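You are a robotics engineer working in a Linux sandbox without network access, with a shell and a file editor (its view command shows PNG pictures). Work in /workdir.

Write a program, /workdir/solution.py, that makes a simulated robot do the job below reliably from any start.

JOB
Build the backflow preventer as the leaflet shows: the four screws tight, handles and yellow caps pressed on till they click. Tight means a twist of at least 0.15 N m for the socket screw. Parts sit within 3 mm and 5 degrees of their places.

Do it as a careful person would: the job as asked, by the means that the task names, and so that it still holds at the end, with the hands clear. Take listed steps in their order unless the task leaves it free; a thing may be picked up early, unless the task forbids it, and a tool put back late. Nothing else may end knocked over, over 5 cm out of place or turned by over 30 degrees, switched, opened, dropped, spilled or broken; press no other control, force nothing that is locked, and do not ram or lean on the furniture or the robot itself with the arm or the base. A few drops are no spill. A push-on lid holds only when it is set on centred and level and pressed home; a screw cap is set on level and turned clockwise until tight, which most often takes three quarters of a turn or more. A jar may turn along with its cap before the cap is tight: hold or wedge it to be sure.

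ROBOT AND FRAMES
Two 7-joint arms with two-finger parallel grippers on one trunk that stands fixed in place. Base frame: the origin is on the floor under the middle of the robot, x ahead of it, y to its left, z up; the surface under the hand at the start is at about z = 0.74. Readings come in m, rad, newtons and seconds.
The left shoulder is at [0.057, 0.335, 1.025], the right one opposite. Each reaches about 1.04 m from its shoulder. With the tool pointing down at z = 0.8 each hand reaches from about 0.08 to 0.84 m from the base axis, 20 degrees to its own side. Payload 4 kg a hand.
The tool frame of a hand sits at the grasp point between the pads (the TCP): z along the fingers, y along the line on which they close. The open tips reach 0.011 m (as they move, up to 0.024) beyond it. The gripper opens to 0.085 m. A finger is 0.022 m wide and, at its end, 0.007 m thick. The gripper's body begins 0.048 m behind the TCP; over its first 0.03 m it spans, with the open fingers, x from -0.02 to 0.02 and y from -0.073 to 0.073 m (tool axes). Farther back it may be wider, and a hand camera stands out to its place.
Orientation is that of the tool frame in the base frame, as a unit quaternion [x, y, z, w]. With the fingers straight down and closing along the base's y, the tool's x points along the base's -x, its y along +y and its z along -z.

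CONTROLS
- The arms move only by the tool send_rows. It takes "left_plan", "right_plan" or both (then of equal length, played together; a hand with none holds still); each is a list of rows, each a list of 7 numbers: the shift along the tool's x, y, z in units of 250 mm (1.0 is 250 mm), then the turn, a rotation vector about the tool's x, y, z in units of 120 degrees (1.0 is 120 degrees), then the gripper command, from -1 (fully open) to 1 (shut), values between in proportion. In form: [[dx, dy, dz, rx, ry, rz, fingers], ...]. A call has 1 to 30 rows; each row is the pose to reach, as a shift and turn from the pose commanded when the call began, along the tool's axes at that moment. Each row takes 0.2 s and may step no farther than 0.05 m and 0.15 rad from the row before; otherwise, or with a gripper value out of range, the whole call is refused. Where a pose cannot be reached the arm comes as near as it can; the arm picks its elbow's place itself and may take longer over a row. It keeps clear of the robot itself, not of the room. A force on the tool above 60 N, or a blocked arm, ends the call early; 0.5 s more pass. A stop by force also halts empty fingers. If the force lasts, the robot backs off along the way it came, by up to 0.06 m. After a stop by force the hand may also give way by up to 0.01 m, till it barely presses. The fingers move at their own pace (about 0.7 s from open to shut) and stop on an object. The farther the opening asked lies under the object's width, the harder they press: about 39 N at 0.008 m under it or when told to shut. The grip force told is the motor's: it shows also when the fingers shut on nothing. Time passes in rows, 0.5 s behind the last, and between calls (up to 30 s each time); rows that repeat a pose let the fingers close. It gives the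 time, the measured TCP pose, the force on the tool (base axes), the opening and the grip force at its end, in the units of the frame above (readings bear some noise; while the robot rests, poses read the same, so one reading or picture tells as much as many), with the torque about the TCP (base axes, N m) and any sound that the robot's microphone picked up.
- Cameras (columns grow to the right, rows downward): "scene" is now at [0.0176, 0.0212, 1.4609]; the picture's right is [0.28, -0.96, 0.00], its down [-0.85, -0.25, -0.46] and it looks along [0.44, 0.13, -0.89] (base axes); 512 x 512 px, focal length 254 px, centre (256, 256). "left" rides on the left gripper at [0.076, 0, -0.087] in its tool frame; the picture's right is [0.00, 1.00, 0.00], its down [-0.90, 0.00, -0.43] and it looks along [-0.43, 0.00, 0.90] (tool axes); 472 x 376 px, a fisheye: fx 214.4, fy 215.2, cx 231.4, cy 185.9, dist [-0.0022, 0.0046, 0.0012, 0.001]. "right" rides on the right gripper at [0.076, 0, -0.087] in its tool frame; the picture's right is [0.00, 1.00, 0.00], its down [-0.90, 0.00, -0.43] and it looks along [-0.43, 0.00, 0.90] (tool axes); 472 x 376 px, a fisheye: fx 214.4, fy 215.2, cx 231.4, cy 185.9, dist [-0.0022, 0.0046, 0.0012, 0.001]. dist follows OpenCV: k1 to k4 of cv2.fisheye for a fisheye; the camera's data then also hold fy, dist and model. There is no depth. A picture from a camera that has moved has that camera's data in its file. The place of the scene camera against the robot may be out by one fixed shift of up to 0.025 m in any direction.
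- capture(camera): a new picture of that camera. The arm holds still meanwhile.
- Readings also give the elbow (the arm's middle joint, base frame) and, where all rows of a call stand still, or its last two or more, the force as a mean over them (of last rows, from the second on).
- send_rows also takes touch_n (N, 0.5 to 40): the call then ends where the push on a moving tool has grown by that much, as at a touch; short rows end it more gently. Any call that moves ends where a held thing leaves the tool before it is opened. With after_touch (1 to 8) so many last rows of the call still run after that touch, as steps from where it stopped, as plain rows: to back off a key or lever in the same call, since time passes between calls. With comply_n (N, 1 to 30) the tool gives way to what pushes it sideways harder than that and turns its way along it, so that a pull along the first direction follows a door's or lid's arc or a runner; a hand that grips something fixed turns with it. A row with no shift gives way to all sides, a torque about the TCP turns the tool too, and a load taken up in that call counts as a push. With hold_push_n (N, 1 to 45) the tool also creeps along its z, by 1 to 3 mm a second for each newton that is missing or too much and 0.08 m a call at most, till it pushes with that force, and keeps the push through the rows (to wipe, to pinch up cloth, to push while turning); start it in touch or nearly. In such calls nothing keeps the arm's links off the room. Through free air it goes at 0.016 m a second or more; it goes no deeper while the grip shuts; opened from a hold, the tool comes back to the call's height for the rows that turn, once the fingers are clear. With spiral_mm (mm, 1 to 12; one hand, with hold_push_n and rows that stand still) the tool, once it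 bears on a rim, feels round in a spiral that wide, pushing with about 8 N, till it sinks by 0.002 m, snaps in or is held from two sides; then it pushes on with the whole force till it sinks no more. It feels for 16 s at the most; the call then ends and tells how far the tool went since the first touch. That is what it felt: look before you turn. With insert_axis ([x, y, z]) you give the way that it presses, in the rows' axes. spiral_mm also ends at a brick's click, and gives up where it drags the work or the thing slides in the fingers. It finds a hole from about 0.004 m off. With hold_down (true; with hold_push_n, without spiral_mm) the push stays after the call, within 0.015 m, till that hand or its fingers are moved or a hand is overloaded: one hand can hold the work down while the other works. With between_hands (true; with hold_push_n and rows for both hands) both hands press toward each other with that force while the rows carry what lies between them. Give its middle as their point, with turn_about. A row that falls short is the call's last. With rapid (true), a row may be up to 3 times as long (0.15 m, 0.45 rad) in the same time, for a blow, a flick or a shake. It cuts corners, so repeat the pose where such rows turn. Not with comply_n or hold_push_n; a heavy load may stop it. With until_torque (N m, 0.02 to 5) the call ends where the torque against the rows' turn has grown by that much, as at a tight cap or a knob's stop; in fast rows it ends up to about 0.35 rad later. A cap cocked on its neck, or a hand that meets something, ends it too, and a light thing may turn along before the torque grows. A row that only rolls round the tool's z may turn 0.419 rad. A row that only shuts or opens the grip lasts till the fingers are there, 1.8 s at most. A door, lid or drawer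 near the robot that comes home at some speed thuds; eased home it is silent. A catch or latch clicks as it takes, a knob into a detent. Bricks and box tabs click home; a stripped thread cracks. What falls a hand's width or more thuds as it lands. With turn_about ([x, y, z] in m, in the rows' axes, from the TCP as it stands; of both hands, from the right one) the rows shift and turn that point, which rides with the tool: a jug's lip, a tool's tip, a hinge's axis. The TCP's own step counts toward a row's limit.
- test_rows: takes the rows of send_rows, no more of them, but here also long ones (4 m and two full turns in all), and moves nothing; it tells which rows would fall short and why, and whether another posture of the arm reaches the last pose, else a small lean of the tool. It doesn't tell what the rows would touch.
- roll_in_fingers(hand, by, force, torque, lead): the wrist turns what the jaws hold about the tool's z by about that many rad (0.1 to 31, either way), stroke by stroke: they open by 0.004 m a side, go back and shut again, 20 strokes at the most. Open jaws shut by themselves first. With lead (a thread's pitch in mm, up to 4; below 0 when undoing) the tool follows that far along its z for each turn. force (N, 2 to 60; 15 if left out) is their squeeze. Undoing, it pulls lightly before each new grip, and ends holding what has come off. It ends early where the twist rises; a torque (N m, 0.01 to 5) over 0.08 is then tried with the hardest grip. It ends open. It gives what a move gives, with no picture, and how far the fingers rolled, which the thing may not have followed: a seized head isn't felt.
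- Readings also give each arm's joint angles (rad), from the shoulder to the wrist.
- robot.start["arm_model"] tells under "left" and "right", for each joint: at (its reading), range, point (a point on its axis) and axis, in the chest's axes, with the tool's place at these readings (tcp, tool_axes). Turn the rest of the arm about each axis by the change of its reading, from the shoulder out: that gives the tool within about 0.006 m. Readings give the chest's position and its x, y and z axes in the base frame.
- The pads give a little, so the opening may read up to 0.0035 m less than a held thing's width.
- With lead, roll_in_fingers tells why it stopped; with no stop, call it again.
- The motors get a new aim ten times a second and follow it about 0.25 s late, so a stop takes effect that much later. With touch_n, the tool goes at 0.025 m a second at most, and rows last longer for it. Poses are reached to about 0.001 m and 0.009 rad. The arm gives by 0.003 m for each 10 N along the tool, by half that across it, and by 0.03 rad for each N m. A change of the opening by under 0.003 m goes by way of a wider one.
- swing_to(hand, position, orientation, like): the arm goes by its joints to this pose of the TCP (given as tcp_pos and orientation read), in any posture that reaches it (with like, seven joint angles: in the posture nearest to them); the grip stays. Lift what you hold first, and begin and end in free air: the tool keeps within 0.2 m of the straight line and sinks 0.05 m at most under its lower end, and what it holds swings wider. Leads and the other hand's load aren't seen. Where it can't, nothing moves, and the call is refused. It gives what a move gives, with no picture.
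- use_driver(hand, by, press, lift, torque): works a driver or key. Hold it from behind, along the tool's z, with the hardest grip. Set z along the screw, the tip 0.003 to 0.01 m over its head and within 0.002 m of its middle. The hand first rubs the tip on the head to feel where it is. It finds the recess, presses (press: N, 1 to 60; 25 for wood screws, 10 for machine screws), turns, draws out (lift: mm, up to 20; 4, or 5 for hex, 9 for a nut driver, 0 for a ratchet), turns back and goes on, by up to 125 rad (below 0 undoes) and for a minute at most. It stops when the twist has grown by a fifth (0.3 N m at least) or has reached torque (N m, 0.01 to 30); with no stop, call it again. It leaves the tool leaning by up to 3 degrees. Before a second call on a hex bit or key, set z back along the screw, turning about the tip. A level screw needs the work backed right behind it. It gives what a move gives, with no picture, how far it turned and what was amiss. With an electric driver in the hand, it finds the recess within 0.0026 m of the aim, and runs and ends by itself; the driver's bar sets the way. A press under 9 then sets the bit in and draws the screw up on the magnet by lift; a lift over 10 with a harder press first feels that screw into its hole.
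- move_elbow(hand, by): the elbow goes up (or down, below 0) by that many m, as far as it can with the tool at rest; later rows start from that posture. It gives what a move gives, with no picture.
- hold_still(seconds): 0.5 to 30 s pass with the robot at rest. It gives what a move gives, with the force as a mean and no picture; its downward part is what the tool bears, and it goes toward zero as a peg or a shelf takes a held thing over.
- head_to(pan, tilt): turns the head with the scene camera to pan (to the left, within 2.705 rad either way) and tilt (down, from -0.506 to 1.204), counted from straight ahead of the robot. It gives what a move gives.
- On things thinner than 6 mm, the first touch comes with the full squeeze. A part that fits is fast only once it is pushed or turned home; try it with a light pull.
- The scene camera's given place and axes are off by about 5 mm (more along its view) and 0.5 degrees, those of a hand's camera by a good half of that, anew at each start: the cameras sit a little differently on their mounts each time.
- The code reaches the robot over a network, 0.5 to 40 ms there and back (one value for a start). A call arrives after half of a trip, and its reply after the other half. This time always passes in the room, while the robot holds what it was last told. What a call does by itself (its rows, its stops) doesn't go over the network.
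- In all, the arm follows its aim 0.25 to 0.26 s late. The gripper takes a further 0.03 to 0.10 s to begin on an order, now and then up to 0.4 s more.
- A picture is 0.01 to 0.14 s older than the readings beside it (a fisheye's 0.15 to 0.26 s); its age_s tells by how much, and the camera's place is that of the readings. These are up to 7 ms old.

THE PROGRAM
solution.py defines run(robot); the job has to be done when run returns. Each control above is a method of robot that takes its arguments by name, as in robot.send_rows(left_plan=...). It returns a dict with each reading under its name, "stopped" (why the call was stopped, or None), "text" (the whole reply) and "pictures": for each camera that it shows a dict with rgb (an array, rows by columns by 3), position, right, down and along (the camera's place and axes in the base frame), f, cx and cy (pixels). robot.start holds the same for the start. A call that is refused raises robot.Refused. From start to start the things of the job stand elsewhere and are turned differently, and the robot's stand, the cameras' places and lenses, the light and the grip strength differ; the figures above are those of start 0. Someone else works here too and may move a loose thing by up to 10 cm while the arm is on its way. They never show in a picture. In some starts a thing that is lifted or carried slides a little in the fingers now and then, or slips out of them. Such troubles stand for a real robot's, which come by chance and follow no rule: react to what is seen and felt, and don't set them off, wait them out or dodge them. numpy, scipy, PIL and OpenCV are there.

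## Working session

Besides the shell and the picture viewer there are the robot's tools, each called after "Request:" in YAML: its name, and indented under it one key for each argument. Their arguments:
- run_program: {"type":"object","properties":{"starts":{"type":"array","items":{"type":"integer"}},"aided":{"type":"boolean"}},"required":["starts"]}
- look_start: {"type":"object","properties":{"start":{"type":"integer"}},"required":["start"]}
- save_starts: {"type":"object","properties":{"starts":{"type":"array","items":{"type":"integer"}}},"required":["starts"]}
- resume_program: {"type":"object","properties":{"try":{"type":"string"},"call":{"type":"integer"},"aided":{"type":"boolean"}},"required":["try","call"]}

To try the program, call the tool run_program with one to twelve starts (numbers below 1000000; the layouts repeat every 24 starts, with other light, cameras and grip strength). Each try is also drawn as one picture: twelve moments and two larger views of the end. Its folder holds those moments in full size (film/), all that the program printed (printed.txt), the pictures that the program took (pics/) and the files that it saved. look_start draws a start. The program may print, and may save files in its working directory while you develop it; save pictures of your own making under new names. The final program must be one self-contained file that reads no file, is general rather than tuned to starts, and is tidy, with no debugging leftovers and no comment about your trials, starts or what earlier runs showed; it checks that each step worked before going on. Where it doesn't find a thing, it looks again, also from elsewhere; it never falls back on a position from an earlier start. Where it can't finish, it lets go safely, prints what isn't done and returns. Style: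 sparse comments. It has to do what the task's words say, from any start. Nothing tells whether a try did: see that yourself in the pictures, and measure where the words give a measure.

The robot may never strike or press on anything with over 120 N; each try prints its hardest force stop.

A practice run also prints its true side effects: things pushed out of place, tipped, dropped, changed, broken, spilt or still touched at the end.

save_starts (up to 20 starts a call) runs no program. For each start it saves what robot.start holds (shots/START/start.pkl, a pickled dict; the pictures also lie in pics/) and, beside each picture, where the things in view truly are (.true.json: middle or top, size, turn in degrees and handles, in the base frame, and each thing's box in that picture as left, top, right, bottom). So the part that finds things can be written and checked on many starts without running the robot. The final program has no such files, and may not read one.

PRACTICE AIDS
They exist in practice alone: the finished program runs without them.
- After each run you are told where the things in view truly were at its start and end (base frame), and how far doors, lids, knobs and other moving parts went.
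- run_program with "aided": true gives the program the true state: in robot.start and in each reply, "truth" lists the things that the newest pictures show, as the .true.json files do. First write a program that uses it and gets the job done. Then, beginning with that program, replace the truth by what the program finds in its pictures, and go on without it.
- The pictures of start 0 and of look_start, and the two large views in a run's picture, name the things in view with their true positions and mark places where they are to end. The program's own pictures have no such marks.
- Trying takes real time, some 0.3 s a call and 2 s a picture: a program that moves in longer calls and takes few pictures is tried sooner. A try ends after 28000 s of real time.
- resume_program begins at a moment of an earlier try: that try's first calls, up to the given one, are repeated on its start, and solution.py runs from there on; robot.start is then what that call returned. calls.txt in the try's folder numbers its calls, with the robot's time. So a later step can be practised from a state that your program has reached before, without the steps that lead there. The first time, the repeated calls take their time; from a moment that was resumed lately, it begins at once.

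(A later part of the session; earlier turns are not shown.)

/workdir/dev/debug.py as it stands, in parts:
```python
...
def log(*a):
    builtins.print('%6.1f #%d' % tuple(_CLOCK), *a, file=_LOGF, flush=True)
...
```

```bash
cd /workdir; cat src/c_vision.py src/e_finding.py
```

```text
# ---------------------------------------------------------------- pictures

class View:
    """A picture with its camera. The mount holds the camera's error: shift, then turn."""

    def __init__(self, picture, mount=np.zeros(6)):
        left, _, right = np.linalg.svd(np.array([picture[k] for k in ("right", "down", "along")]).T)
        self.given = frame(1000 * np.array(picture["position"]), left @ right)
        self.rgb = np.asarray(picture["rgb"], np.float32)
        self.focal = np.array([picture["f"], picture.get("fy", picture["f"])])
        self.centre = np.array([picture["cx"], picture["cy"]])
        self.fisheye = picture["dist"] if picture.get("model") == "fisheye" else None
        self.mount, self.blockers = mount, []
        self.free = self.inside(np.dstack(np.indices(self.rgb.shape[:2])[::-1])).astype(np.float32)
        self._field = self._white = None

    def camera(self, mount=None):
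        mount = self.mount if mount is None else mount
        return self.given @ shifted(spin(*mount[3:]), mount[:3])

    @property
    def eye(self):
        return self.camera()[:3, 3]

    def project(self, points, mount=None):
        q = apply(inverse(self.camera(mount)), points)
        if self.fisheye is None:
            scale = 1 / np.maximum(q[..., 2], 1)
        else:
            radius = np.maximum(np.hypot(q[..., 0], q[..., 1]), 1e-9)
            angle = np.arctan2(radius, q[..., 2])
            scale = angle * np.polyval([*self.fisheye[::-1], 1], angle ** 2) / radius
        return q[..., :2] * scale[..., None] * self.focal + self.centre

    def inside(self, pixels):
        height, width = self.rgb.shape[:2]
        within = (np.abs(pixels - (width / 2, height / 2)) < (width / 2 - 4, height / 2 - 4)).all(-1)
        return within & ((self.fisheye is None) | (np.linalg.norm(pixels - self.centre, axis=-1) < 225))

    def shows(self, point):
        return bool(self.sample(self.project(point[None]), self.free)[0] > 0.5)

    @property
    def white(self):
        """The colour of the table: the median of the greyish pixels."""
        if self._white is None:
            pixels = self.rgb[::3, ::3][self.free[::3, ::3] > 0]
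            self._white = np.median(pixels[np.ptp(pixels, axis=1) <= 0.35 * pixels.max(1)], 0)
        return self._white

    def block(self, shape, pose):
        """Leaves out what this shape covers."""
        self.blockers.append((shape, pose))
        covered = np.zeros(self.free.shape, np.uint8)
        for prism in shape.prisms:
            ring = rim(*prism[:5], 0, 3)[0]
            levels = np.linspace(prism[5], prism[6], 2 + int((prism[6] - prism[5]) / 2))
            for polygon in self.project(apply(pose, ring + levels[:, None, None] * UP)):
                cv2.fillPoly(covered, [polygon.round().astype(np.int32)], 1)
        self.free *= 1 - cv2.dilate(covered, np.ones((3, 3)))
        return self

    def sample(self, pixels, image=None):
        pixels = pixels.astype(np.float32)
        if pixels.ndim == 2:
            return self.sample(pixels[None], image)[0]
        return cv2.remap(self.rgb if image is None else image, pixels[..., 0], pixels[..., 1], cv2.INTER_CUBIC)

    def flatten(self, grid):
        """The picture on the points of grid, and where it shows them."""
        pixels = self.project(grid)
        return self.sample(pixels), self.sample(pixels, self.free) > 0.9

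    def outline(self, shape, pose, others=()):
        """The edges of the placed shape that this picture can show, in the shape's own frame."""
        eye = self.eye
        points, tangents = shape.outline(apply(inverse(pose), eye))
        world = apply(pose, points)
        seen = self.inside(self.project(world))
        for other, place in [*self.blockers, *others]:
            back = inverse(place)
            seen[seen] = ~other.hides(apply(back, world[seen]), apply(back, eye))
        return points[seen], tangents[seen]

    def trace(self, pose, points, tangents):
        pixels = self.project(apply(pose, points))
        along = self.project(apply(pose, points + 0.1 * tangents)) - pixels
        return pixels, along / np.maximum(np.linalg.norm(along, axis=-1, keepdims=True), 1e-9)

    def agreement(self, pixels, along):
        """From -1 to 1: whether the picture has an edge at these pixels that runs this way."""
        if self._field is None:
            field = edge_field(self.rgb)
            self._field = np.dstack([field.real, field.imag]).astype(np.float32)
        field = self.sample(pixels, self._field)
        return field[..., 0] * (along[..., 1] ** 2 - along[..., 0] ** 2) - 2 * field[..., 1] * along.prod(-1)

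    def edges(self, pose, points, tangents, reach):
        """For each point: the edge found across it within reach px, its normal and a weight."""
        pixels, along = self.trace(pose, points, tangents)
        normal = along[:, ::-1] * (1, -1)
        way = np.arange(-reach - 1.5, reach + 1.51, 0.25)
        across = pixels[:, None] + way[:, None] * normal[:, None]
        profile = sum(self.sample(across + side * along[:, None]) for side in (-0.8, 0, 0.8)) / 3
        slope = 4 * np.linalg.norm(ndimage.gaussian_filter1d(profile, 2.0, axis=1, order=1), axis=2)
        peak = np.zeros(slope.shape, bool)
        peak[:, 6:-6] = (slope[:, 6:-6] >= slope[:, 5:-7]) & (slope[:, 6:-6] > slope[:, 7:-5])
        best = np.argmax(peak * np.sqrt(slope) * np.exp(-0.5 * (way / reach) ** 2), 1).clip(1, len(way) - 2)
        before, top, after = (slope[np.arange(len(best)), best + k] for k in (-1, 0, 1))
        offset = way[best] + 0.25 * np.clip(0.5 * (before - after) / np.minimum(before - 2 * top + after, -1e-6), -1, 1)
        weight = peak.any(1) * (top > 5) * np.minimum(top / 25, 1)
        return pixels + offset[:, None] * normal, normal, weight


def plane(pose, half_x, half_y, step):
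    """A grid of points in the xy plane of pose; rows run along y."""
    x, y = np.meshgrid(np.arange(-half_x, half_x + 0.01, step), np.arange(-half_y, half_y + 0.01, step))
    return apply(pose, np.dstack([x, y, 0 * x]))


def edge_field(image, blur=0.8):
    """Edge direction as a doubled angle, of length up to one whatever the contrast."""
    image = np.log(np.maximum(image, 0) + 25)
    slope = (ndimage.gaussian_filter(image, (blur, blur, 0), (0, 1, 0))
             + 1j * ndimage.gaussian_filter(image, (blur, blur, 0), (1, 0, 0)))
    return (slope ** 2).sum(2) / ((np.abs(slope) ** 2).sum(2) + (0.05 / blur) ** 2)


def stencil(points, values, step):
    half = int(np.abs(points[:, :2]).max() / step) + 2
    kernel = np.zeros((2 * half + 1, 2 * half + 1), complex)
    column, row = np.round(points[:, :2] / step).astype(int).T + half
    np.add.at(kernel, (row, column), values / len(points))
    return kernel


def edge_match(field, points, tangents, step):
    """How well level edges, centred on each cell in turn, agree with a flattened edge field."""
    kernel = stencil(points, -(tangents[:, 0] + 1j * tangents[:, 1]) ** 2, step)
    return sum(cv2.filter2D(part(field).astype(np.float32), -1, part(kernel).astype(np.float32),
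                            borderType=cv2.BORDER_CONSTANT) for part in (np.real, np.imag))


def fit(views, shape, place, spread, reaches, others=(), mount=None):
    """Finds the numbers for which the shape at place(numbers) lies on the edges in the views.

    spread says how far from zero each may be; with mount, the last six correct the camera."""
    spread = np.array(spread, float)
    scaled = np.zeros(len(spread))
    for reach in reaches:
        pose = place(scaled * spread)
        found = []
        for view in views:
            points, tangents = view.outline(shape, pose, others)
            if len(points):
                found.append((view, points, *view.edges(pose, points, tangents, reach)))

        def errors(trial):
            moved = place(trial * spread)
            camera = None if mount is None else (trial * spread)[-6:]
            return np.concatenate([weight * ((view.project(apply(moved, points), camera) - edge) * normal).sum(1)
                                   for view, points, edge, normal, weight in found] + [0.3 * trial])

        scaled = least_squares(errors, scaled, loss="cauchy", f_scale=max(0.3, reach / 5), max_nfev=8).x
        if mount is not None:
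            mount[:] = (scaled * spread)[-6:]
    return scaled * spread


# ---------------------------------------------------------------- finding the bench

AREA = 260, 420


def ramp(value, low, high):
    return np.clip((value - low) / (high - low), 0, 1)


def tints(image, white):
    """Log colour channels against the white of the picture."""
    logs = np.log(np.maximum(image, 0) + 12) - np.log(white + 12)
    return logs[..., 0], logs[..., 1], logs[..., 2]


def find_body(view):
    """The body's rough pose in a picture of the head camera, and how well the brass fits it."""
    grid = plane(at(600, 0, TABLE + 45), 600, 700, 4)
    image, seen = view.flatten(grid)
    red, green, blue = tints(image, view.white)
    brass = (ramp(red - blue, 0.3, 0.65) * ramp(green - blue, 0.1, 0.3) * ramp(red - green, 0, 0.1) * seen)
    best = (-1, None)
    for yaw in np.radians(np.arange(-88, 89, 2)):
        x, y, _ = np.moveaxis(np.abs(plane(at(yaw=-yaw), 200, 200, 4)), -1, 0)
        body = ((x < 16) & (y < 170)) | ((x < 28) & (y < 69))
        beside = (x > 26) & (x < 55) & (y < 190) & ~body
        score = cv2.filter2D(brass, -1, body / body.sum() - 0.7 * beside / beside.sum(),
                             borderType=cv2.BORDER_CONSTANT)
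        cell = np.unravel_index(score.argmax(), score.shape)
        if score[cell] > best[0]:
            best = score[cell], at(*grid[cell][:2], TABLE + FLANGE_HEIGHT, yaw) @ at(12, 0)
    return best


def find_flange(views, guess):
    grid = plane(guess, 110, 150, 1.5)
    fields = [(edge_field(image, 1.3) * seen, seen) for image, seen in (view.flatten(grid) for view in views)]
    field = sum(f for f, _ in fields) / np.maximum(sum(seen for _, seen in fields), 2)
    points, tangents = FLANGE.outline(1e4 * UP)
    best = (-1, None)
    for yaw in np.radians(np.arange(-10, 11, 2)):
        score = edge_match(field, apply(at(yaw=yaw), points), apply(at(yaw=yaw), tangents), 1.5)
        cell = np.unravel_index(score.argmax(), score.shape)
        if score[cell] > best[0]:
            best = score[cell], at(*grid[cell], heading(guess) + yaw)
    return best


def calibrate(views, body, mount, spread):
    """Fits a camera's mount and the body's pose to the flange together."""
    numbers = fit(views, FLANGE, lambda n: body @ at(*n[:4]), [*spread, 3, 3, 3, 0.006, 0.006, 0.006],
                  (6, 4, 3, 2, 1.5, 1.5), mount=mount)
    return body @ at(*numbers[:4])


def find_leaflet(views, body):
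    """The leaflet is the leaning plane behind the body on which the views' print coincides."""
    prints = []
    for view in views:
        grey = np.log(view.rgb.mean(2) + 12)
        detail = ndimage.gaussian_filter(grey, 2, (0, 1))
        prints.append(view.free * detail / np.sqrt(ndimage.gaussian_filter(detail ** 2, 6) + 0.0002))
    sheet = plane(spin(y=LEAFLET_LEAN - PI / 2) @ at(85, -20), 70, 190, 5)

    def foot(away, yaw):
        return body @ at(away, 0, -FLANGE_HEIGHT, yaw)

    def match(trial):
        samples = [view.sample(view.project(apply(foot(*trial), sheet)), p) for view, p in zip(views, prints)]
        return np.mean(sum(samples) ** 2 - sum(s ** 2 for s in samples))

    away, yaw = max(product(range(25, 220, 6), np.arange(-0.5, 0.51, 0.04)), key=match)
    best = max(product(away + np.arange(-4, 5, 2), yaw + np.arange(-0.03, 0.031, 0.015)), key=match)
    return match(best), foot(*best)


def find_clutter(views, area):
    """Points above the grey table that look coloured from all sides: blocks, tubes and tools."""
    coloured = [(np.ptp(tints(view.rgb, view.white), axis=0) > 0.38).astype(np.float32) for view in views]
    cloud = []
    for height in range(4, 140, 10):
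        grid = plane(area @ at(z=height), *AREA, 4)
        votes = seen_by = 0
        for view, mask in zip(views, coloured):
            pixels = view.project(grid)
            seen = view.sample(pixels, view.free) > 0.9
            votes, seen_by = votes + seen * (view.sample(pixels, mask) > 0.5), seen_by + seen
        cloud.append(grid[(seen_by >= 3) & (votes >= 0.8 * seen_by)])
    return np.vstack(cloud)


# ---------------------------------------------------------------- finding the parts

def redness(red, green, blue):
    return ramp(red - green, 0.1, 0.4) * ramp(blue - green, -0.45, -0.25)


def yellowness(red, green, blue):
    return ramp(np.minimum(red, green) - blue, 0.15, 0.5) * ramp(green - red, -0.4, -0.25)


def blueness(red, green, blue):
    return ramp(blue - red, 0.25, 0.55)


def greenness(red, green, blue):
    return ramp(green - np.maximum(red, blue), 0.04, 0.15)


def greyness(red, green, blue):
    return ramp(np.maximum(np.abs(red - blue), np.abs(red - green)), 0.5, 0.3)


def paleness(red, green, blue):
    return greyness(red, green, blue) * ramp(green, -1.2, -0.7)


def darkness(red, green, blue):
    return greyness(red, green, blue) * ramp(green, -0.2, -0.6)


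def around(radius, z):
    return [(radius * math.cos(a), radius * math.sin(a), z) for a in np.arange(8) * PI / 4]


def plate_spots(z):
    return [(x, y, z) for x in (-22, 22) for y in (-42, 0, 42)] + [(0, y, z) for y in (-62, -48, 48, 62)]


@dataclass(eq=False)
class Kind:
    name: str
    shape: Shape
    colour: object
    spots: list         # where its colour shows
    level: float        # height of its clearest rim
    width: float        # between the pads
    tip: float          # height of the fingertips on it
    band: tuple         # the heights that the pads may cover
    places: list        # on the body
    home: float         # height of its foot there
    entry: float        # lift at which it meets its counterpart
    hover: float        # lift at which it is clear of the body
    rest: float = 0.0   # height of its foot on the bench
    round: bool = True
    clicks: bool = False

    def __post_init__(self):
        self.spots, self.points = np.array(self.spots, float), self.shape.surface()

    def tinted(self, image, white):
        """How much each pixel has this colour; where the picture is burnt out, it may."""
        burnt = ramp(np.minimum(image[..., 0], image[..., 1]), 240, 252)
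        return np.maximum(self.colour(*tints(image, white)), (self.colour is yellowness) * 0.6 * burnt)

    def grip(self, tilt, shift=0, twist=0):
        """The tool's pose on the upright part, the pads centred on it but for shift; None if they would miss it."""
        height = max(self.tip, self.band[0] + 11 * abs(math.sin(tilt)))
        tips = tool((0, 0, height), 0, tilt)
        pad = apply(tips, [(x, 0, -z) for x in np.arange(-10.75, 11, 0.5) for z in np.arange(0.25, 30, 0.5)])
        covered = pad[pad[:, 2] < self.band[1], 0]
        shift -= covered.mean()
        if np.sum(np.abs(covered + shift) < 1) < 24:
            return None
        return at(yaw=twist) @ shifted(tips, (shift, 0, 0)) @ at(z=-fingertip(self.width))


KINDS = {kind.name: kind for kind in (
    Kind("seat", SEAT, paleness, around(12, 19.5), 19.5, 31, 11.5, (11, 19.5), BORES, -10, 10, 22),
    Kind("poppet", POPPET, redness, around(10.5, 15.2) + around(3, 31.8), 15.2, 14.8, 19, (17, 31.8),
         BORES, -2, 11.5, 15),
    Kind("gasket", GASKET, greenness, plate_spots(3.2), 3.2, 55.8, -1.5, (-7, 3.2), [(0, 0)], 0, 9.5, 34,
         rest=18, round=False),
    Kind("cover", COVER, darkness, plate_spots(7), 7, 56, 2, (1.3, 7), [(0, 0)], 3, 6.5, 31, round=False),
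    Kind("screw", SCREW, paleness, around(5, 33), 33, 13, 24.5, (21, 33), SCREW_HOLES, -1, 17.3, 21),
    Kind("handle", HANDLE, blueness, around(5, 18) + [(0, y, 16.5) for y in (-22, -15, 15, 22)], 16.5, 18, 5,
         (2, 18), STEMS, -3, 10, 14, round=False, clicks=True),
    Kind("cap", CAP, yellowness, around(5, 15.6) + around(4, 4)[::2], 15.6, 16, 5, (2, 15.6), COCKS, -3, 10, 14,
         clicks=True))}


@dataclass(eq=False)
class Part:
    kind: Kind
    pose: np.ndarray

    @property
    def points(self):
        return apply(self.pose, self.kind.points)

    def overlaps(self, other):
        return other.kind.shape.signed_distance(apply(inverse(other.pose), self.points)).min() < -1.5


def sharpness(view, point):
    """How much a view counts for a thing at this point: near and steep views count most."""
    way = view.eye - point
    span = np.linalg.norm(way, axis=-1)
    return (200 / np.maximum(span, 170)) ** 2 * (way[..., 2] / span) ** 2


def likeness(views, kind, pose, others=()):
    """From 0 to 1: how well the views show this part at this pose; and how much they could tell."""
    edges = colour = weights = 0
    for view in views:
        points, tangents = view.outline(kind.shape, pose, others)
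        spots = view.project(apply(pose, kind.spots))
        if len(points) < 12:
            continue
        shown = view.inside(spots)
        weight = sharpness(view, pose[:3, 3]) * shown.mean() * len(points)
        edges += weight * view.agreement(*view.trace(pose, points, tangents)).mean()
        colour += weight * (kind.tinted(view.sample(spots), view.white) * shown).sum() / max(shown.sum(), 1)
        weights += weight
    return (max(edges, 0) / weights * ramp(colour / weights, 0.15, 0.7) if weights else 0), weights


def refine(views, kind, pose, reaches=(3, 2, 1.5), others=()):
    views = sorted(views, key=lambda view: -sharpness(view, pose[:3, 3]) * view.shows(pose[:3, 3] + kind.level * UP))[:5]
    x, y, yaw = fit(views, kind.shape, lambda n: pose @ at(n[0], n[1], 0, n[2]),
                    [5, 5, 1e-4 if kind.round else 0.1], reaches, others)
    pose = pose @ at(x, y, 0, yaw)
    return likeness(views, kind, pose, others)[0], pose


def propose(views, kind, area, half_x, half_y, count, step=1.5):
    """The likeliest upright poses of a part in an area of the table."""
    grid = plane(area @ at(z=kind.rest + kind.level), half_x, half_y, step)
    field = colour = total = 0
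    for view in views:
        image, seen = view.flatten(grid)
        weight = ndimage.binary_erosion(seen, iterations=2) * sharpness(view, grid)
        field, total = field + weight * edge_field(image, 1.0), total + weight
        colour = colour + weight * kind.tinted(image, view.white)
    field, colour = field / (total + 0.05), (colour / (total + 0.01)).astype(np.float32)
    points, tangents = kind.shape.outline(1e4 * UP)
    level, spots = np.abs(points[:, 2] - kind.level) < 2, kind.spots[kind.spots[:, 2] > kind.level - 1]
    yaws = [0] if kind.round else np.arange(0, PI, 3.0 / np.abs(points[:, 1]).max())
    scores = []
    for yaw in yaws:
        turn = at(yaw=yaw)
        tinted = cv2.filter2D(colour, -1, stencil(apply(turn, spots), 1, step).real.astype(np.float32))
        scores.append(edge_match(field, apply(turn, points[level]), apply(turn, tangents[level]), step)
                      * ramp(tinted, 0.1, 0.7))
    best, turns = np.max(scores, 0), np.argmax(scores, 0)
    peaks = np.argwhere((best == ndimage.maximum_filter(best, 9)) & (best > 0.1))
    return [at(*grid[row, column][:2], area[2, 3] + kind.rest, heading(area) + yaws[turns[row, column]])
            for row, column in sorted(peaks, key=lambda cell: -best[tuple(cell)])[:count]]


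def find_parts(views, area, wanted):
    """The loose parts; wanted tells how many of each kind are left."""
    found = []
    for kind, count in wanted.items():
        for pose in propose(views, kind, area, *AREA, count + 5) if count else ():
            score, pose = refine(views, kind, pose)
            found.append((score, Part(kind, pose)))
    parts = []
    for score, part in sorted(found, key=lambda pair: -pair[0]):
        if score > 0.22 and sum(p.kind is part.kind for p in parts) < wanted[part.kind] \
                and not any(part.overlaps(p) or p.overlaps(part) for p in parts):
            parts.append(part)
            log('   found', part.kind.name, '%.2f' % score, part.pose[:3, 3], '%.0f' % np.degrees(heading(part.pose)))  #D
    return parts
```

```bash
cd /workdir; cat src/f_planning.py; cat dev/debug.py dev/core.py dev/data.py dev/build.sh; ls runs | tail -20
```

```text
# ---------------------------------------------------------------- planning

# A grip is a tilt about the closing line, a shift of the pads along the bench and a twist about the part.
PLAIN_GRIPS = [(tilt, 0, 0) for tilt in (0, -0.15, 0.15, -0.3, 0.3, -0.45, 0.45, -0.6, 0.6)]
ALL_GRIPS = list(product((0, -0.15, 0.15, -0.22, -0.3, 0.3, -0.45, 0.45, -0.6, 0.6, -0.75), (0, -5, 5, -9.5, 9.5),
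                         (0, -0.3, 0.3)))
LOOK_BACK = 50.0


class Surroundings:
    """Points to keep clear of near a place: those of known things, and those of clutter, which are less sure."""

    def __init__(self, known, clutter, centre):
        known, clutter = (cloud[np.linalg.norm(cloud[:, :2] - centre[:2], axis=1) < 220] for cloud in (known, clutter))
        self.cloud = np.vstack([known, clutter]).T.astype(np.float32, order="C")
        self.known = len(known)

    def clearances(self, shape, pose, limit=7.0):
        back = inverse(pose).astype(np.float32)
        local = back[:3, :3] @ self.cloud + back[:3, 3:]
        near = np.flatnonzero(shape.may_be_near(local, limit))
        gaps = shape.signed_distance(local[:, near].T)
        return gaps[near < self.known].min(initial=limit), gaps[near >= self.known].min(initial=limit)

    def cost(self, shape, poses):
        worst = 0
        for pose in poses:
            known, clutter = self.clearances(shape, pose)
            if known < 0.5:
                return math.inf
            worst = max(worst, (7 - known) ** 2 / 8 + 2 / known - 2 / 7 + min((7 - clutter) ** 2 / 12, 15))
        return worst


@dataclass
class Option:
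    cost: float = math.inf
    arm: Arm = None
    grasp: np.ndarray = None
    opening: float = 0.0
    release: np.ndarray = None


def cheapest(options):
    return min(options, key=lambda option: option.cost, default=Option())


def posture_cost(arm, poses):
    reach = min(map(arm.spare_reach, poses))
    turn = min(map(arm.spare_turn, poses)) if reach > 0 else 0
    if turn < 0.55:
        return math.inf
    twist = abs(wrapped(heading(poses[0]) - arm.azimuth(poses[0][:3, 3]) - PI))
    return 4 * max(1.1 - turn, 0) + max(20 - reach, 0) / 10 + 0.3 * twist


def best_of_each(arms, kind, pose, grips, way_from, rate):
    """For each arm and grip, the best option over all turns of the hand about the part at pose."""
    best = defaultdict(Option)
    for grip in grips:
        hold = kind.grip(*grip)
        if hold is None or (grip[2] and kind.name != "handle"):
            continue
        for yaw in np.arange(24) * PI / 12 if kind.round else (PI / 2, -PI / 2):
            way = way_from(pose @ at(yaw=yaw) @ hold)
            costs = {arm: posture_cost(arm, way[:2]) for arm in arms}
            if any(cost < best[arm, grip].cost for arm, cost in costs.items()):
                near, opening = rate(way)
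                for arm, cost in costs.items():
                    best[arm, grip] = cheapest([best[arm, grip], Option(cost + near, arm, way[0], opening)])
    return best


def way_out(grasp):
    """A grasp, the pose from which the hand looks at it, and others that it passes on leaving."""
    back = [grasp @ at(z=-step) for step in (0, LOOK_BACK, 12, 28)]
    return back + [shifted(back[1], height * UP) for height in (30, 60)]


def grasps(arms, part, body, surroundings, grips=PLAIN_GRIPS, margins=(14,)):
    kind = part.kind
    hands = {margin: hand_shape(kind.width + margin) for margin in margins}
    spots = apply(inverse(body) @ part.pose, kind.spots)

    def rate(way):
        cost, margin = min((surroundings.cost(hand, way) + (14 - margin) / 3, margin) for margin, hand in hands.items())
        if cost < math.inf:
            cost += 8 * BODY.hides(spots, apply(inverse(body) @ way[1], CAMERA)).mean()
            cost += 0.3 * surroundings.cost(kind.shape, [pose @ inverse(way[0]) @ part.pose for pose in way[1:]])
        return cost, kind.width + margin

    return best_of_each(arms, kind, part.pose, grips, way_out, rate)


def releases(arms, kind, place, surroundings, grips=PLAIN_GRIPS):
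    hand = hand_shape(kind.width + 7)
    return best_of_each(arms, kind, place, grips,
                        lambda pose: [shifted(pose, lift * UP) for lift in (0, kind.hover + 8, 70)],
                        lambda way: (surroundings.cost(hand, way), kind.width + 7))


def awkwardness(grip):
    return 7 * abs(grip[0]) + (grip[1] / 4) ** 2 + 3 * abs(grip[2])


def combine(picks, puts, current, care=1.0):
    return cheapest(replace(pick, release=puts[arm, grip].grasp,
                            cost=pick.cost + puts[arm, grip].cost + care * awkwardness(grip) + (arm is not current))
                    for (arm, grip), pick in picks.items())


def best_drag(arms, part, surroundings):
    """How to draw a part out of a corner with the shut fingers' lower edge on its top."""
    kind, hand = part.kind, hand_shape(0)
    top = apply(part.pose, kind.shape.prisms[:, 6].max() * UP)
    middle = -11 if kind.name == "seat" else 0
    ways = []
    for angle in np.arange(24) * PI / 12:
        shift = 45 * np.array([math.cos(angle), math.sin(angle), 0])
        if all(surroundings.clearances(kind.shape, shifted(part.pose, s * shift))[0] > 0.5 for s in (0.15, 0.3, 0.6)):
            room = min(surroundings.clearances(kind.shape, shifted(part.pose, shift), 40))
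            ways.append(((40 - room) / 4, shift))
    options, ways = [], sorted(ways, key=lambda way: way[0])[:3]
    for tilt, yaw, beyond, aside in product((-0.5, -0.8, -1.0, -1.15), np.arange(36) * PI / 18, (1.5, -1),
                                            (0, -4, 4, -6.5, 6.5)):
        press = at(*top, yaw) @ tool((-middle - beyond, aside, 0), 0, tilt) @ at(11, 0, -fingertip(0))
        cost = surroundings.cost(hand, way_out(press)) + 3 * abs(tilt) + abs(aside) / 6 + (beyond < 0)
        for arm, (cramped, shift) in product(arms, ways if cost < math.inf else ()):
            way = [shifted(press, s * shift) for s in (0, 0.3, 0.6, 1)]
            total = cost + cramped + posture_cost(arm, way + way_out(press)[1:2]) + surroundings.cost(hand, way[1:]) / 2
            options.append(Option(total, arm, press, release=way[-1]))
    return cheapest(options)


import pickle, time, traceback, builtins
np.set_printoptions(precision=2, suppress=True, linewidth=170)
_LOGF = open('log.txt', 'w')
_CLOCK = [0.0, 0]
def log(*a):
    builtins.print('%6.1f #%d' % tuple(_CLOCK), *a, file=_LOGF, flush=True)
def extra(rep):
    return ' | '.join(l for l in rep['text'].split('\n') if l and not l.startswith(('time','left_','right_','chest','head','left joints','right joints')))
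class Spy:
    def __init__(s, robot):
        s.r = robot; s.start = robot.start; s.Refused = robot.Refused; s.f = open('calls.pkl', 'wb')
        pickle.dump(('start', {}, robot.start), s.f)
    def __getattr__(s, name):
        def call(**kw):
            try: rep = getattr(s.r, name)(**kw)
            except s.Refused as e:
                log('REFUSED', name, e); pickle.dump((name, kw, str(e)), s.f); s.f.flush(); raise
            _CLOCK[0] = rep.get('time', _CLOCK[0]); _CLOCK[1] += 1
            pickle.dump((name, kw, rep), s.f); s.f.flush()
            if name != 'capture':
                side = kw.get('hand') or ('left' if 'left_plan' in kw else 'right')
                if side + '_tcp_pos' in rep:
                    opts = {k: v for k, v in kw.items() if 'plan' not in k and k not in ('hand', 'position', 'orientation', 'like')}
                    log('    .', name, side[0], len(kw.get(side + '_plan', ())), opts or '', np.array(rep[side + '_tcp_pos']) * 1000, 'gap %.1f' % (rep[side + '_finger_gap'] * 1000),
                        'grip', rep[side + '_grip_force'], 'F', rep[side + '_ft_force'], 'T', rep[side + '_ft_torque'], 'q', np.array(rep[side + '_joint angles']), extra(rep)[:600])
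            else: log('    . capture', kw['camera'])
            return rep
        return call
_run = run
def run(robot):
    try: _run(Spy(robot))
    except BaseException:
        log(traceback.format_exc()); raise
import glob,pickle,time,json,sys
for _f in sorted(glob.glob('/workdir/src/*.py')): exec(compile(open(_f).read(),_f,'exec'),globals())
np.set_printoptions(precision=2,suppress=True,linewidth=170)
def save(name,im): cv2.imwrite(name,np.ascontiguousarray(np.clip(im,0,255).astype(np.uint8)[...,::-1]))
def tile(ims,cols):
    h=max(i.shape[0] for i in ims); w=max(i.shape[1] for i in ims)
    W=np.zeros((h*((len(ims)+cols-1)//cols),w*cols,3),np.uint8)
    for k,i in enumerate(ims):
        if i.ndim==2: i=np.dstack([i]*3)
        W[k//cols*h:k//cols*h+i.shape[0],k%cols*w:k%cols*w+i.shape[1]]=np.clip(i,0,255)
    return W
def crop(view,shape,pose,size=200,pad=1.35,others=(),dots=True,gamma=1.0):
    pts=view.project(apply(pose,shape.surface(5))); c=(pts.min(0)+pts.max(0))/2; h=max((pts.max(0)-pts.min(0)).max()/2*pad,8)
    u=np.linspace(-h,h,size); im=view.sample(np.dstack(np.meshgrid(u,u))+c); im=np.ascontiguousarray((255*(np.clip(im,0,255)/255)**gamma).astype(np.uint8))
    if dots:
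        for p in view.project(apply(pose,view.outline(shape,pose,others)[0])): 
            q=((p-c)/h+1)/2*(size-1); cv2.circle(im,(int(round(q[0])),int(round(q[1]))),0,(255,0,255),-1)
    return im
def label(im,t):
    im=np.ascontiguousarray(np.clip(im,0,255).astype(np.uint8)); cv2.putText(im,t,(2,11),0,0.38,(255,255,255),3); cv2.putText(im,t,(2,11),0,0.38,(200,0,0),1); return im
VERB=[0]
def log(*a):
    if VERB[0]: print(*a)
from core import *
import os
def load(s):
    d=sorted(glob.glob(f'/workdir/runs/01[89]_start{s}'))[-1]; S=pickle.load(open(d+'/shots.pkl','rb'))
    T={}
    for x in S:
        for t in x[5] or []: T[(t['name'],tuple(t['centre']))]=t
    for f in glob.glob(f'/workdir/shots/{s%24}/pics/*.true.json'):
        for t in json.load(open(f))['things']: T[(t['name'],tuple(t['centre']))]=t
    M={'left':np.zeros(6),'right':np.zeros(6)}
    V=[(x[0],x[1],hand_view(x[4],x[2],x[3],M[x[1]])) for x in S[1:]]
    return View(S[0][4]),V,M,list(T.values()),S
cd /workdir; cat src/*.py $1 dev/debug.py > solution.py; python3 -m py_compile solution.py
016_start20
016_start22
016_start3
016_start8
017_start0
018_start0
018_start1
018_start10
018_start11
018_start2
018_start3
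018_start4
018_start5
018_start6
018_start7
018_start8
018_start9
019_start1
019_start7
019_start9
```

```bash
cd /workdir; sed -i 's/01\[89\]/018/' dev/data.py; bash dev/build.sh; wc -l solution.py
```

```text
1430 solution.py
```

Request:
run_program:
  starts: [1,7,2,9]
  aided: true

```text
start 1: the program ran to its end; ended at 1052 s after 606 calls; force stops 0; side effects: bf screw3 is still touched; bf cover is still touched; picture: runs/020_start1/film.png
truly, at the start (base frame, m): check seat middle [0.407, 0.187, 0.75], turned 128.0 degrees; check poppet middle [0.428, 0.126, 0.756], turned 15.0 degrees; check seat middle [0.303, -0.075, 0.75], turned -61.0 degrees; check poppet middle [0.341, 0.207, 0.756], turned -20.0 degrees; cover gasket middle [0.432, 0.298, 0.759], turned -103.0 degrees; domed cover middle [0.307, 0.333, 0.756], turned -58.0 degrees; socket screw middle [0.38, -0.102, 0.756], turned -109.0 degrees; socket screw middle [0.312, 0.036, 0.756], turned -33.0 degrees; socket screw middle [0.38, 0.134, 0.756], turned 35.0 degrees; wing handle middle [0.314, -0.15, 0.749], turned -9.0 degrees; wing handle middle [0.409, 0.022, 0.749], turned 21.0 degrees; test cap middle [0.304, 0.135, 0.748], turned 57.0 degrees; test cap middle [0.362, -0.03, 0.748], turned -84.0 degrees; test cap middle [0.496, 0.134, 0.748], turned -154.0 degrees; tee hex key middle [0.539, 0.314, 0.808], turned 4.0 degrees; screw block middle [0.43, -0.095, 0.753], turned -90.0 degrees
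truly, at the end (base frame, m): check seat middle [0.546, 0.111, 0.8], turned 106.0 degrees; check poppet middle [0.545, 0.068, 0.814], turned -15.0 degrees; check seat middle [0.545, 0.068, 0.8], turned -74.0 degrees; check poppet middle [0.546, 0.11, 0.814], turned -45.0 degrees; cover gasket middle [0.431, 0.296, 0.759], turned -103.0 degrees; domed cover middle [0.545, 0.089, 0.818], turned -90.0 degrees; socket screw middle [0.563, 0.148, 0.811], turned -17.0 degrees; socket screw middle [0.527, 0.032, 0.816], turned -47.0 degrees; socket screw middle [0.563, 0.032, 0.809], turned 179.0 degrees; socket screw middle [0.527, 0.148, 0.806], turned 165.0 degrees; wing handle middle [0.314, -0.15, 0.749], turned -9.0 degrees; wing handle middle [0.409, 0.022, 0.749], turned 21.0 degrees; test cap middle [0.304, 0.135, 0.748], turned 57.0 degrees; test cap middle [0.362, -0.03, 0.748], turned -84.0 degrees; test cap middle [0.496, 0.134, 0.748], turned -154.0 degrees; tee hex key middle [0.539, 0.314, 0.808], turned 4.0 degrees
GAVE UP the gasket does not go in
Not done: the right arm was stopped: stopped in row 1 (right hand): the arm was blocked (hand on something outside); the commanded pose is now the measured one

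start 7: the program ran to its end; ended at 878 s after 485 calls; force stops 1, the hardest at 62 N; side effects: bf cover is still touched; picture: runs/020_start7/film.png
truly, at the start (base frame, m): check seat middle [0.392, 0.001, 0.75], turned -31.0 degrees; check poppet middle [0.392, 0.064, 0.756], turned -88.0 degrees; check seat middle [0.49, 0.081, 0.75], turned -53.0 degrees; check poppet middle [0.323, 0.006, 0.756], turned -64.0 degrees; cover gasket middle [0.458, 0.268, 0.759], turned -90.0 degrees; domed cover middle [0.362, 0.344, 0.756], turned -74.0 degrees; socket screw middle [0.527, 0.186, 0.756], turned 68.0 degrees; socket screw middle [0.495, 0.161, 0.756], turned 83.0 degrees; socket screw middle [0.549, 0.077, 0.756], turned -45.0 degrees; socket screw middle [0.615, -0.098, 0.756], turned -129.0 degrees; wing handle middle [0.322, 0.073, 0.749], turned -76.0 degrees; wing handle middle [0.422, -0.08, 0.749], turned 101.0 degrees; test cap middle [0.324, -0.07, 0.748], turned -58.0 degrees; test cap middle [0.535, 0.262, 0.748], turned 69.0 degrees; test cap middle [0.33, -0.199, 0.748], turned -88.0 degrees; yellow plug middle [0.511, -0.208, 0.747], turned -90.0 degrees
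truly, at the end (base frame, m): cover gasket middle [0.595, 0.141, 0.801], turned -90.0 degrees; domed cover middle [0.595, 0.14, 0.819], turned -91.0 degrees; socket screw middle [0.577, 0.198, 0.808], turned 67.0 degrees; socket screw middle [0.613, 0.082, 0.808], turned 72.0 degrees; socket screw middle [0.549, 0.077, 0.756], turned -45.0 degrees; socket screw middle [0.577, 0.082, 0.808], turned -87.0 degrees; wing handle middle [0.322, 0.073, 0.749], turned -76.0 degrees; wing handle middle [0.422, -0.08, 0.749], turned 101.0 degrees; test cap middle [0.324, -0.07, 0.748], turned -58.0 degrees; test cap middle [0.535, 0.262, 0.748], turned 69.0 degrees; test cap middle [0.33, -0.199, 0.748], turned -88.0 degrees; gasket rest middle [0.458, 0.268, 0.749], turned -90.0 degrees; tee hex key middle [0.561, 0.412, 0.808], turned -3.0 degrees; key block middle [0.561, 0.412, 0.761], turned -3.0 degrees; backflow leaflet middle [0.82, 0.042, 0.873], turned -85.0 degrees; screw block middle [0.48, -0.045, 0.753], turned -90.0 degrees
GAVE UP the screw is not where it was
Not done: the left arm was stopped: stopped in row 1 (left hand): the force on the tool passed its limit at 62 N (the readings are from after the stop); the commanded pose is now the measured one

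start 2: the program ran to its end; ended at 1478 s after 812 calls; force stops 0; side effects: none; picture: runs/020_start2/film.png
truly, at the start (base frame, m): check seat middle [0.544, -0.141, 0.75], turned 0.0 degrees; check poppet middle [0.647, 0.094, 0.756], turned -47.0 degrees; check seat middle [0.7, -0.245, 0.75], turned -115.0 degrees; check poppet middle [0.682, -0.058, 0.756], turned 82.0 degrees; cover gasket middle [0.63, 0.224, 0.759], turned -101.0 degrees; domed cover middle [0.513, 0.191, 0.756], turned -106.0 degrees; socket screw middle [0.709, 0.116, 0.756], turned -25.0 degrees; socket screw middle [0.558, -0.056, 0.756], turned -142.0 degrees; wing handle middle [0.576, 0.013, 0.749], turned 4.0 degrees; wing handle middle [0.57, -0.239, 0.749], turned -133.0 degrees; test cap middle [0.499, -0.285, 0.748], turned -8.0 degrees; test cap middle [0.498, -0.201, 0.748], turned -79.0 degrees; test cap middle [0.706, 0.012, 0.748], turned 85.0 degrees; yellow drip tube middle [0.563, -0.334, 0.744]; red drip tube middle [0.563, -0.426, 0.744]; screw block middle [0.63, -0.195, 0.753], turned -90.0 degrees
truly, at the end (base frame, m): cover gasket middle [0.629, 0.227, 0.759], turned -101.0 degrees; domed cover middle [0.745, -0.009, 0.818], turned -91.0 degrees; socket screw middle [0.763, 0.048, 0.807], turned 14.0 degrees; socket screw middle [0.727, -0.068, 0.808], turned -18.0 degrees; socket screw middle [0.788, -0.084, 0.745], turned 9.0 degrees; wing handle middle [0.576, 0.013, 0.749], turned 4.0 degrees; wing handle middle [0.57, -0.239, 0.749], turned -133.0 degrees; test cap middle [0.499, -0.285, 0.748], turned -8.0 degrees; test cap middle [0.498, -0.201, 0.748], turned -79.0 degrees; test cap middle [0.706, 0.012, 0.748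], turned 85.0 degrees; tee hex key middle [0.758, 0.228, 0.808], turned 11.0 degrees; key block middle [0.758, 0.228, 0.761], turned 11.0 degrees; gasket rest middle [0.631, 0.226, 0.749], turned -101.0 degrees; backflow leaflet middle [0.972, -0.018, 0.873], turned -85.0 degrees; screw block middle [0.63, -0.195, 0.753], turned -90.0 degrees; green drip tube middle [0.563, -0.518, 0.744]
GAVE UP the gasket does not go in
GAVE UP no hand can take a screw to its place
Not done: a screw did not come tight

start 9: the program ran to its end; ended at 1086 s after 619 calls; force stops 0; side effects: bf cover is still touched; picture: runs/020_start9/film.png
truly, at the start (base frame, m): check seat middle [0.562, 0.032, 0.75], turned 158.0 degrees; check poppet middle [0.427, -0.074, 0.756], turned 167.0 degrees; check seat middle [0.363, -0.195, 0.75], turned -128.0 degrees; check poppet middle [0.643, -0.015, 0.756], turned 46.0 degrees; cover gasket middle [0.471, 0.141, 0.759], turned -91.0 degrees; domed cover middle [0.375, 0.156, 0.756], turned -100.0 degrees; socket screw middle [0.481, -0.06, 0.756], turned 149.0 degrees; socket screw middle [0.404, 0.004, 0.756], turned 151.0 degrees; socket screw middle [0.486, 0.044, 0.756], turned -95.0 degrees; socket screw middle [0.438, 0.045, 0.756], turned -75.0 degrees; wing handle middle [0.354, -0.292, 0.749], turned -178.0 degrees; wing handle middle [0.425, -0.285, 0.749], turned 84.0 degrees; test cap middle [0.374, -0.05, 0.748], turned -159.0 degrees; test cap middle [0.559, -0.075, 0.748], turned 64.0 degrees; test cap middle [0.46, 0.002, 0.748], turned -64.0 degrees; tee hex key middle [0.589, 0.174, 0.808], turned -17.0 degrees
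truly, at the end (base frame, m): check seat middle [0.594, -0.038, 0.8], turned 75.0 degrees; check poppet middle [0.594, -0.038, 0.814], turned -173.0 degrees; check seat middle [0.594, -0.08, 0.8], turned -104.0 degrees; check poppet middle [0.594, -0.08, 0.814], turned 12.0 degrees; cover gasket middle [0.594, -0.058, 0.801], turned -90.0 degrees; domed cover middle [0.594, -0.059, 0.819], turned -90.0 degrees; socket screw middle [0.577, -0.002, 0.808], turned -149.0 degrees; socket screw middle [0.613, -0.118, 0.808], turned 45.0 degrees; socket screw middle [0.613, -0.002, 0.808], turned -64.0 degrees; socket screw middle [0.577, -0.118, 0.808], turned -53.0 degrees; wing handle middle [0.354, -0.292, 0.749], turned -178.0 degrees; wing handle middle [0.425, -0.285, 0.749], turned 84.0 degrees; test cap middle [0.374, -0.05, 0.748], turned -159.0 degrees; test cap middle [0.559, -0.075, 0.748], turned 64.0 degrees; test cap middle [0.46, 0.002, 0.748], turned -64.0 degrees; screw block middle [0.48, -0.245, 0.753], turned -90.0 degrees
Not done: a screw did not come tight
```

```bash
cd /workdir; cat > dev/lg.sh <<'E'
grep -v -E '^ *[0-9.]+ #[0-9]+     \.|found' runs/$1/log.txt | cut -c1-${2:-150}
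E
bash dev/lg.sh 020_start1 | sed -n '4,200p' | awk 'NR<75'
```

```text
  91.3 #57 PLAN seat right cost 3.4 tilt 0.00 open 14 [-137.35   96.98  -60.  ] -> [  0.  21. -10.]
 125.6 #60    close look 0.81 [-0.06 -0.08] -0.0
 130.0 #64    in hand seat perp -0.0 [-0.45  0.63] -2.9 deg score 0.65 0.67 gap 30.2
 137.4 #69    in hand seat perp 0.0 [-0.31  0.51] -3.2 deg score 0.53 0.57 gap 30.2
 140.4 #71    push 6.5 [-0.09  0.19] [-0.1 -0.2  0.4] 
 142.9 #72    push -0.3 [0.01 0.39] [-0.5  0.2  0.9] 
 147.3 #76    inspect seat 0.85 [0.24 0.03 0.07] -0.0 deg
 147.3 #76 PLAN seat left cost 4.4 tilt 0.00 open 14 [-241.3 -165.8  -60. ] -> [  0. -21. -10.]
 162.1 #81    close look 0.73 [-1.11 -0.37] -0.0
 167.6 #86    in hand seat perp -0.4 [-0.36 -0.12] -1.7 deg score 0.50 0.54 gap 30.7
 175.7 #91    in hand seat perp -0.2 [-0.94  1.06] -1.4 deg score 0.58 0.61 gap 30.7
 178.8 #93    push 6.8 [-0.42 -0.17] [-0.4  0.  -0.1] 
 181.2 #94    push -0.1 [0.74 0.32] [0.1 0.2 0.6] 
 185.7 #98    inspect seat 0.95 [ 0.42 -1.04 -0.46] 0.0 deg
 185.7 #98 PLAN poppet left cost 0.0 tilt 0.00 open 14 [-116.43   36.16  -60.  ] -> [  0. -21.  -2.]
 192.0 #102    close look 0.74 [-0.05  0.15] -0.0
 196.8 #106    in hand poppet perp -0.1 [-1.83  2.35] 0.5 deg score 0.62 0.62 gap 14.5
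 204.1 #111    in hand poppet perp -0.3 [-1.41  1.4 ] -1.6 deg score 0.43 0.60 gap 14.5
 206.9 #113    push 8.4 [-0.    1.04] [-0.1  0.7 -0.3] 
 209.8 #114    push -0.2 [ 0.16 -1.38] [ 0.4  0.1 -0.4] 
 214.2 #118    inspect poppet 0.80 [-0.46 -0.79 -1.05] -0.0 deg
 214.2 #118 PLAN poppet right cost 1.0 tilt 0.00 open 14 [-203.39  116.89  -60.  ] -> [ 0. 21. -2.]
 226.6 #123    close look 0.64 [-0.18 -0.31] 0.0
 231.3 #127    in hand poppet perp -0.3 [ 0.03 -0.53] -2.3 deg score 0.54 0.60 gap 14.7
 239.1 #132    in hand poppet perp -0.5 [-1.53  1.33] -3.7 deg score 0.56 0.70 gap 14.7
 242.0 #134    push 10.1 [-0.5  -0.52] [0.  0.3 0.5] 
 244.8 #135    push -0.2 [0.6  0.18] [ 0.3 -0.6  0.7] 
 249.2 #139    inspect poppet 0.75 [-0.26  0.35 -1.39] -0.0 deg
 249.2 #139 PLAN gasket right cost 11.2 tilt 0.45 open 14 [-112.63  208.25  -42.  ] -> [0. 0. 0.]
 255.7 #143    close look 0.79 [-0.14 -0.53] -0.1
 260.7 #147    in hand gasket perp -0.2 [ 0.2  -0.65] -0.1 deg score 0.74 0.75 gap 55.7
 269.3 #152    in hand gasket perp -0.1 [ 0.01 -0.27] 0.1 deg score 0.72 0.71 gap 55.7
 273.0 #154    push 7.8 [0.33 0.25] [ 0.2 -0.3  0. ] 
 274.9 #155    push 5.1 [ 0.06 -0.57] [-0.7 -0.2  1.8] 
 276.6 #156    push 5.1 [ 0.13 -0.15] [ 0.8 -0.1  0.8] 
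 278.2 #157    push 5.2 [ 0.33 -0.05] [-1.1 -0.5 -0.2] 
 279.9 #158    push 5.4 [1.03 0.45] [ 0.5 -0.2  0.4] 
 281.4 #159    push 5.0 [-0.02  0.85] [ 1.1 -0.6  2.7] 
 282.5 #160    push 5.3 [-0.49 -0.18] [1.2 0.7 1.3] 
 283.9 #161    push 5.4 [ 0.31 -1.17] [0.2 0.  1.8] 
 285.4 #162    push 5.6 [1.2  0.38] [-1.  -0.8  3.2] 
 286.9 #163    push 5.8 [0.95 0.28] [-1.5 -0.5  0. ] 
 288.5 #164    push 5.1 [0.53 1.  ] [ 0.4 -2.3  3.3] 
 290.0 #165    push 4.8 [0.13 1.5 ] [ 0.9  0.2 -0.5] 
 291.5 #166    push 5.5 [-1.37  0.25] [2.1 0.6 2.7] 
 293.0 #167    push 5.7 [-1.67 -0.4 ] [ 0.6 -0.7  2.2] 
 294.5 #168    push 5.1 [ 0.51 -0.88] [-1.  -0.3  2.2] 
 296.1 #169    push 5.0 [ 0.35 -1.22] [-0.4  0.5  0.1] 
 297.6 #170    push 5.7 [2.23 0.1 ] [-0.8 -0.7  2.8] 
 299.1 #171    push 5.7 [1.86 0.18] [-0.4 -0.6  0.7] 
 301.1 #172    push 5.4 [1.11 1.28] [-0.6 -0.5  0.6] 
 302.6 #173    push 5.0 [0.28 1.75] [ 0.2 -3.4  0.3] 
 304.1 #174    push 5.4 [-0.65  1.68] [ 0.8 -0.3 -0.7] 
 305.6 #175    push 5.5 [-1.3   0.62] [ 1.5 -0.8  3.4] 
 307.3 #176    push 5.7 [-1.39 -0.03] [ 1. -1.  2.] 
 309.0 #177    push 5.7 [-0.97 -0.9 ] [ 1.  -0.9 -0.3] 
 310.5 #178    push 4.7 [-0.02 -1.7 ] [1.2 0.1 3.7] 
 312.0 #179    push 4.8 [ 0.2  -1.72] [-0.7  1.   0.2] 
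 313.5 #180    push 6.0 [ 1.23 -0.9 ] [-0.5  0.   0.1] 
 313.5 #180 TROUBLE the gasket does not go in
 319.8 #184    in hand gasket perp -0.2 [ 0.12 -0.59] -0.1 deg score 0.73 0.73 gap 55.7
 329.4 #189 PLAN gasket right cost 10.9 tilt 0.45 open 14 [-112.77  207.72  -42.  ] -> [0. 0. 0.]
 334.9 #192    close look 0.79 [-0.37 -0.12] 0.3
 339.6 #195    in hand gasket perp 0.3 [ 0.57 -0.35] 0.0 deg score 0.71 0.73 gap 55.9
 348.2 #201    in hand gasket perp 0.3 [ 0.41 -0.01] 0.2 deg score 0.76 0.74 gap 55.9
 351.9 #203    push 9.9 [0.57 0.68] [-1.  -0.1  3.6] 
 353.4 #204    push 10.4 [0.1  0.71] [0.2 0.6 0. ] 
 355.0 #205    push 9.1 [ 1.35 -0.44] [-0.9  0.5  3.5] 
 356.5 #206    push 5.9 [ 0.48 -0.87] [0.1 0.  1.4] 
 358.1 #207    push 5.6 [0.15 0.61] [ 0.4 -1.5  0.3] 
 359.6 #208    push 5.5 [0.2  0.65] [-0.3 -0.7  3.3] 
 361.1 #209    push 5.3 [ 0.08 -0.21] [ 0.8 -0.2  0.9] 
 362.4 #210    push 5.2 [-0.03 -1.27] [-0.4 -0.1 -0.2] 
 364.0 #211    push 6.1 [1.62 0.03] [-0.7  0.6  0.9] 
```

```bash
cd /workdir; bash dev/lg.sh 020_start1 130 | awk '$1>480' | grep -v -E "in hand gasket|close look" | awk '/push/{n++; if(n>3) next} !/push/{n=0} {print}' | sed -n '8,100p'
```

```text
 573.2 #346    in hand cover perp -0.6 [-0.37 -0.48] -0.6 deg score 0.70 0.76 gap 55.9
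 581.2 #351    in hand cover perp -0.6 [-0.47 -0.39] -0.5 deg score 0.69 0.76 gap 55.9
 585.0 #353    push 4.0 [ 0.81 -0.13] [ 0.2  0.2 -0.6] 
 587.1 #354    push -1.3 [0.64 0.24] [-0.2 -0.1  2.9] 
 595.0 #362    inspect cover 0.46 [-0.03 -0.12 -0.71] 0.0 deg
 595.0 #362 PLAN screw right cost 0.2 tilt 0.00 open 14 [ 51.83  11.41 -60.  ] -> [-18. -58.  -1.]
 608.9 #369    in hand screw perp -0.1 [-0.66  0.68] -1.0 deg score 0.55 0.59 gap 12.8
 616.5 #374    in hand screw perp -0.1 [-1.93  2.55] -1.1 deg score 0.38 0.47 gap 12.8
 619.2 #376    push 14.2 [-0.61 -1.58] [ 0.8  0.6 -0.5] 
 622.7 #377    push 0.5 [-0.44 -0.53] [ 1.4 -0.5 -0.1] 
 627.1 #381    inspect screw 0.52 [-0.19  0.15 -0.06] -0.0 deg
 627.1 #381 PLAN screw right cost 0.3 tilt 0.00 open 14 [-164.83   43.39  -60.  ] -> [-18.  58.  -1.]
 639.0 #389    in hand screw perp -0.4 [-0.24 -0.28] -3.1 deg score 0.58 0.68 gap 13.2
 646.5 #394    in hand screw perp -0.2 [-2.28  2.93] -0.6 deg score 0.48 0.55 gap 13.2
 649.2 #396    push 15.4 [ 0.35 -0.73] [ 0.3  0.3 -0.9] 
 652.6 #397    push 0.4 [ 0.02 -0.05] [-0.7 -0.2 -0.2] 
 658.0 #401    inspect screw 0.63 [-0.51 -1.23 -1.7 ] -0.0 deg
 658.0 #401 PLAN screw right cost 0.3 tilt 0.00 open 14 [-232.42  -54.48  -60.  ] -> [ 18. -58.  -1.]
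 669.3 #409    in hand screw perp 0.1 [-0.46  0.77] -4.0 deg score 0.55 0.45 gap 13.3
 677.3 #414    in hand screw perp 0.2 [0.18 0.05] -1.3 deg score 0.59 0.58 gap 13.3
 679.9 #416    push 14.7 [ 0.34 -0.74] [ 0.   0.4 -0.8] 
 683.3 #417    push 0.5 [ 0.29 -0.7 ] [ 0.7 -0.5  1.4] 
 687.7 #421    inspect screw 0.57 [-0.18 -0.75 -0.91] 0.0 deg
 687.7 #421 PLAN screw right cost 2.0 tilt 0.15 open 14 [-164.59 -192.2   -60.  ] -> [18. 58. -1.]
 700.4 #428    in hand screw perp -0.0 [-0.51  0.71] -2.0 deg score 0.29 0.34 gap 13.2
 709.7 #433    in hand screw perp -0.2 [-2.27  2.88] -0.2 deg score 0.02 0.02 gap 13.2
 712.6 #435    push 14.8 [0.41 0.19] [-0.9 -0.3 -0.2] 
 716.0 #436    push 0.5 [0.27 0.09] [-0.4 -0.1  0.2] 
 720.7 #440    inspect screw 0.73 [-0.19 -0.12  0.09] 0.0 deg
 720.7 #440 RUN DOWN right tilt 0.00 [526.74 148.35 848.5 ]
 822.2 #485    inspect screw 0.74 [ 0.46 -0.07  0.37] -0.0 deg
 822.2 #485    rise 0.4 None
 833.5 #491    inspect screw 0.76 [ 0.44  0.04 -0.45] -0.0 deg
 833.5 #491    rise -0.4 None
 845.2 #497    inspect screw 0.77 [ 0.07 -0.01 -1.02] -0.0 deg
 845.2 #497    rise -1.0 None
 858.5 #506    inspect screw 0.64 [ 0.11 -0.01 -1.99] -0.0 deg
 858.5 #506    rise -2.0 stopped in row 11 (right hand): the torque grew by the amount asked; the commanded pose is now the measur
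 858.5 #506 RUN DOWN right tilt 0.00 [562.79  32.37 848.5 ]
 967.8 #560    inspect screw 0.80 [ 0.09 -0.19  1.49] -0.0 deg
 967.8 #560    rise 1.5 stopped in row 7 (right hand): the torque grew by the amount asked; the commanded pose is now the measured
 975.6 #568    inspect screw 0.76 [ 0.19 -0.03  1.3 ] -0.0 deg
 975.6 #568    rise 1.3 stopped in row 3 (right hand): the torque grew by the amount asked; the commanded pose is now the measured
 982.4 #576    inspect screw 0.61 [ 0.21 -0.22  1.13] 0.0 deg
 982.4 #576    rise 1.1 stopped in row 3 (right hand): the torque grew by the amount asked; the commanded pose is now the measured
 982.4 #576 RUN DOWN right tilt 0.00 [562.74 148.37 848.5 ]
```

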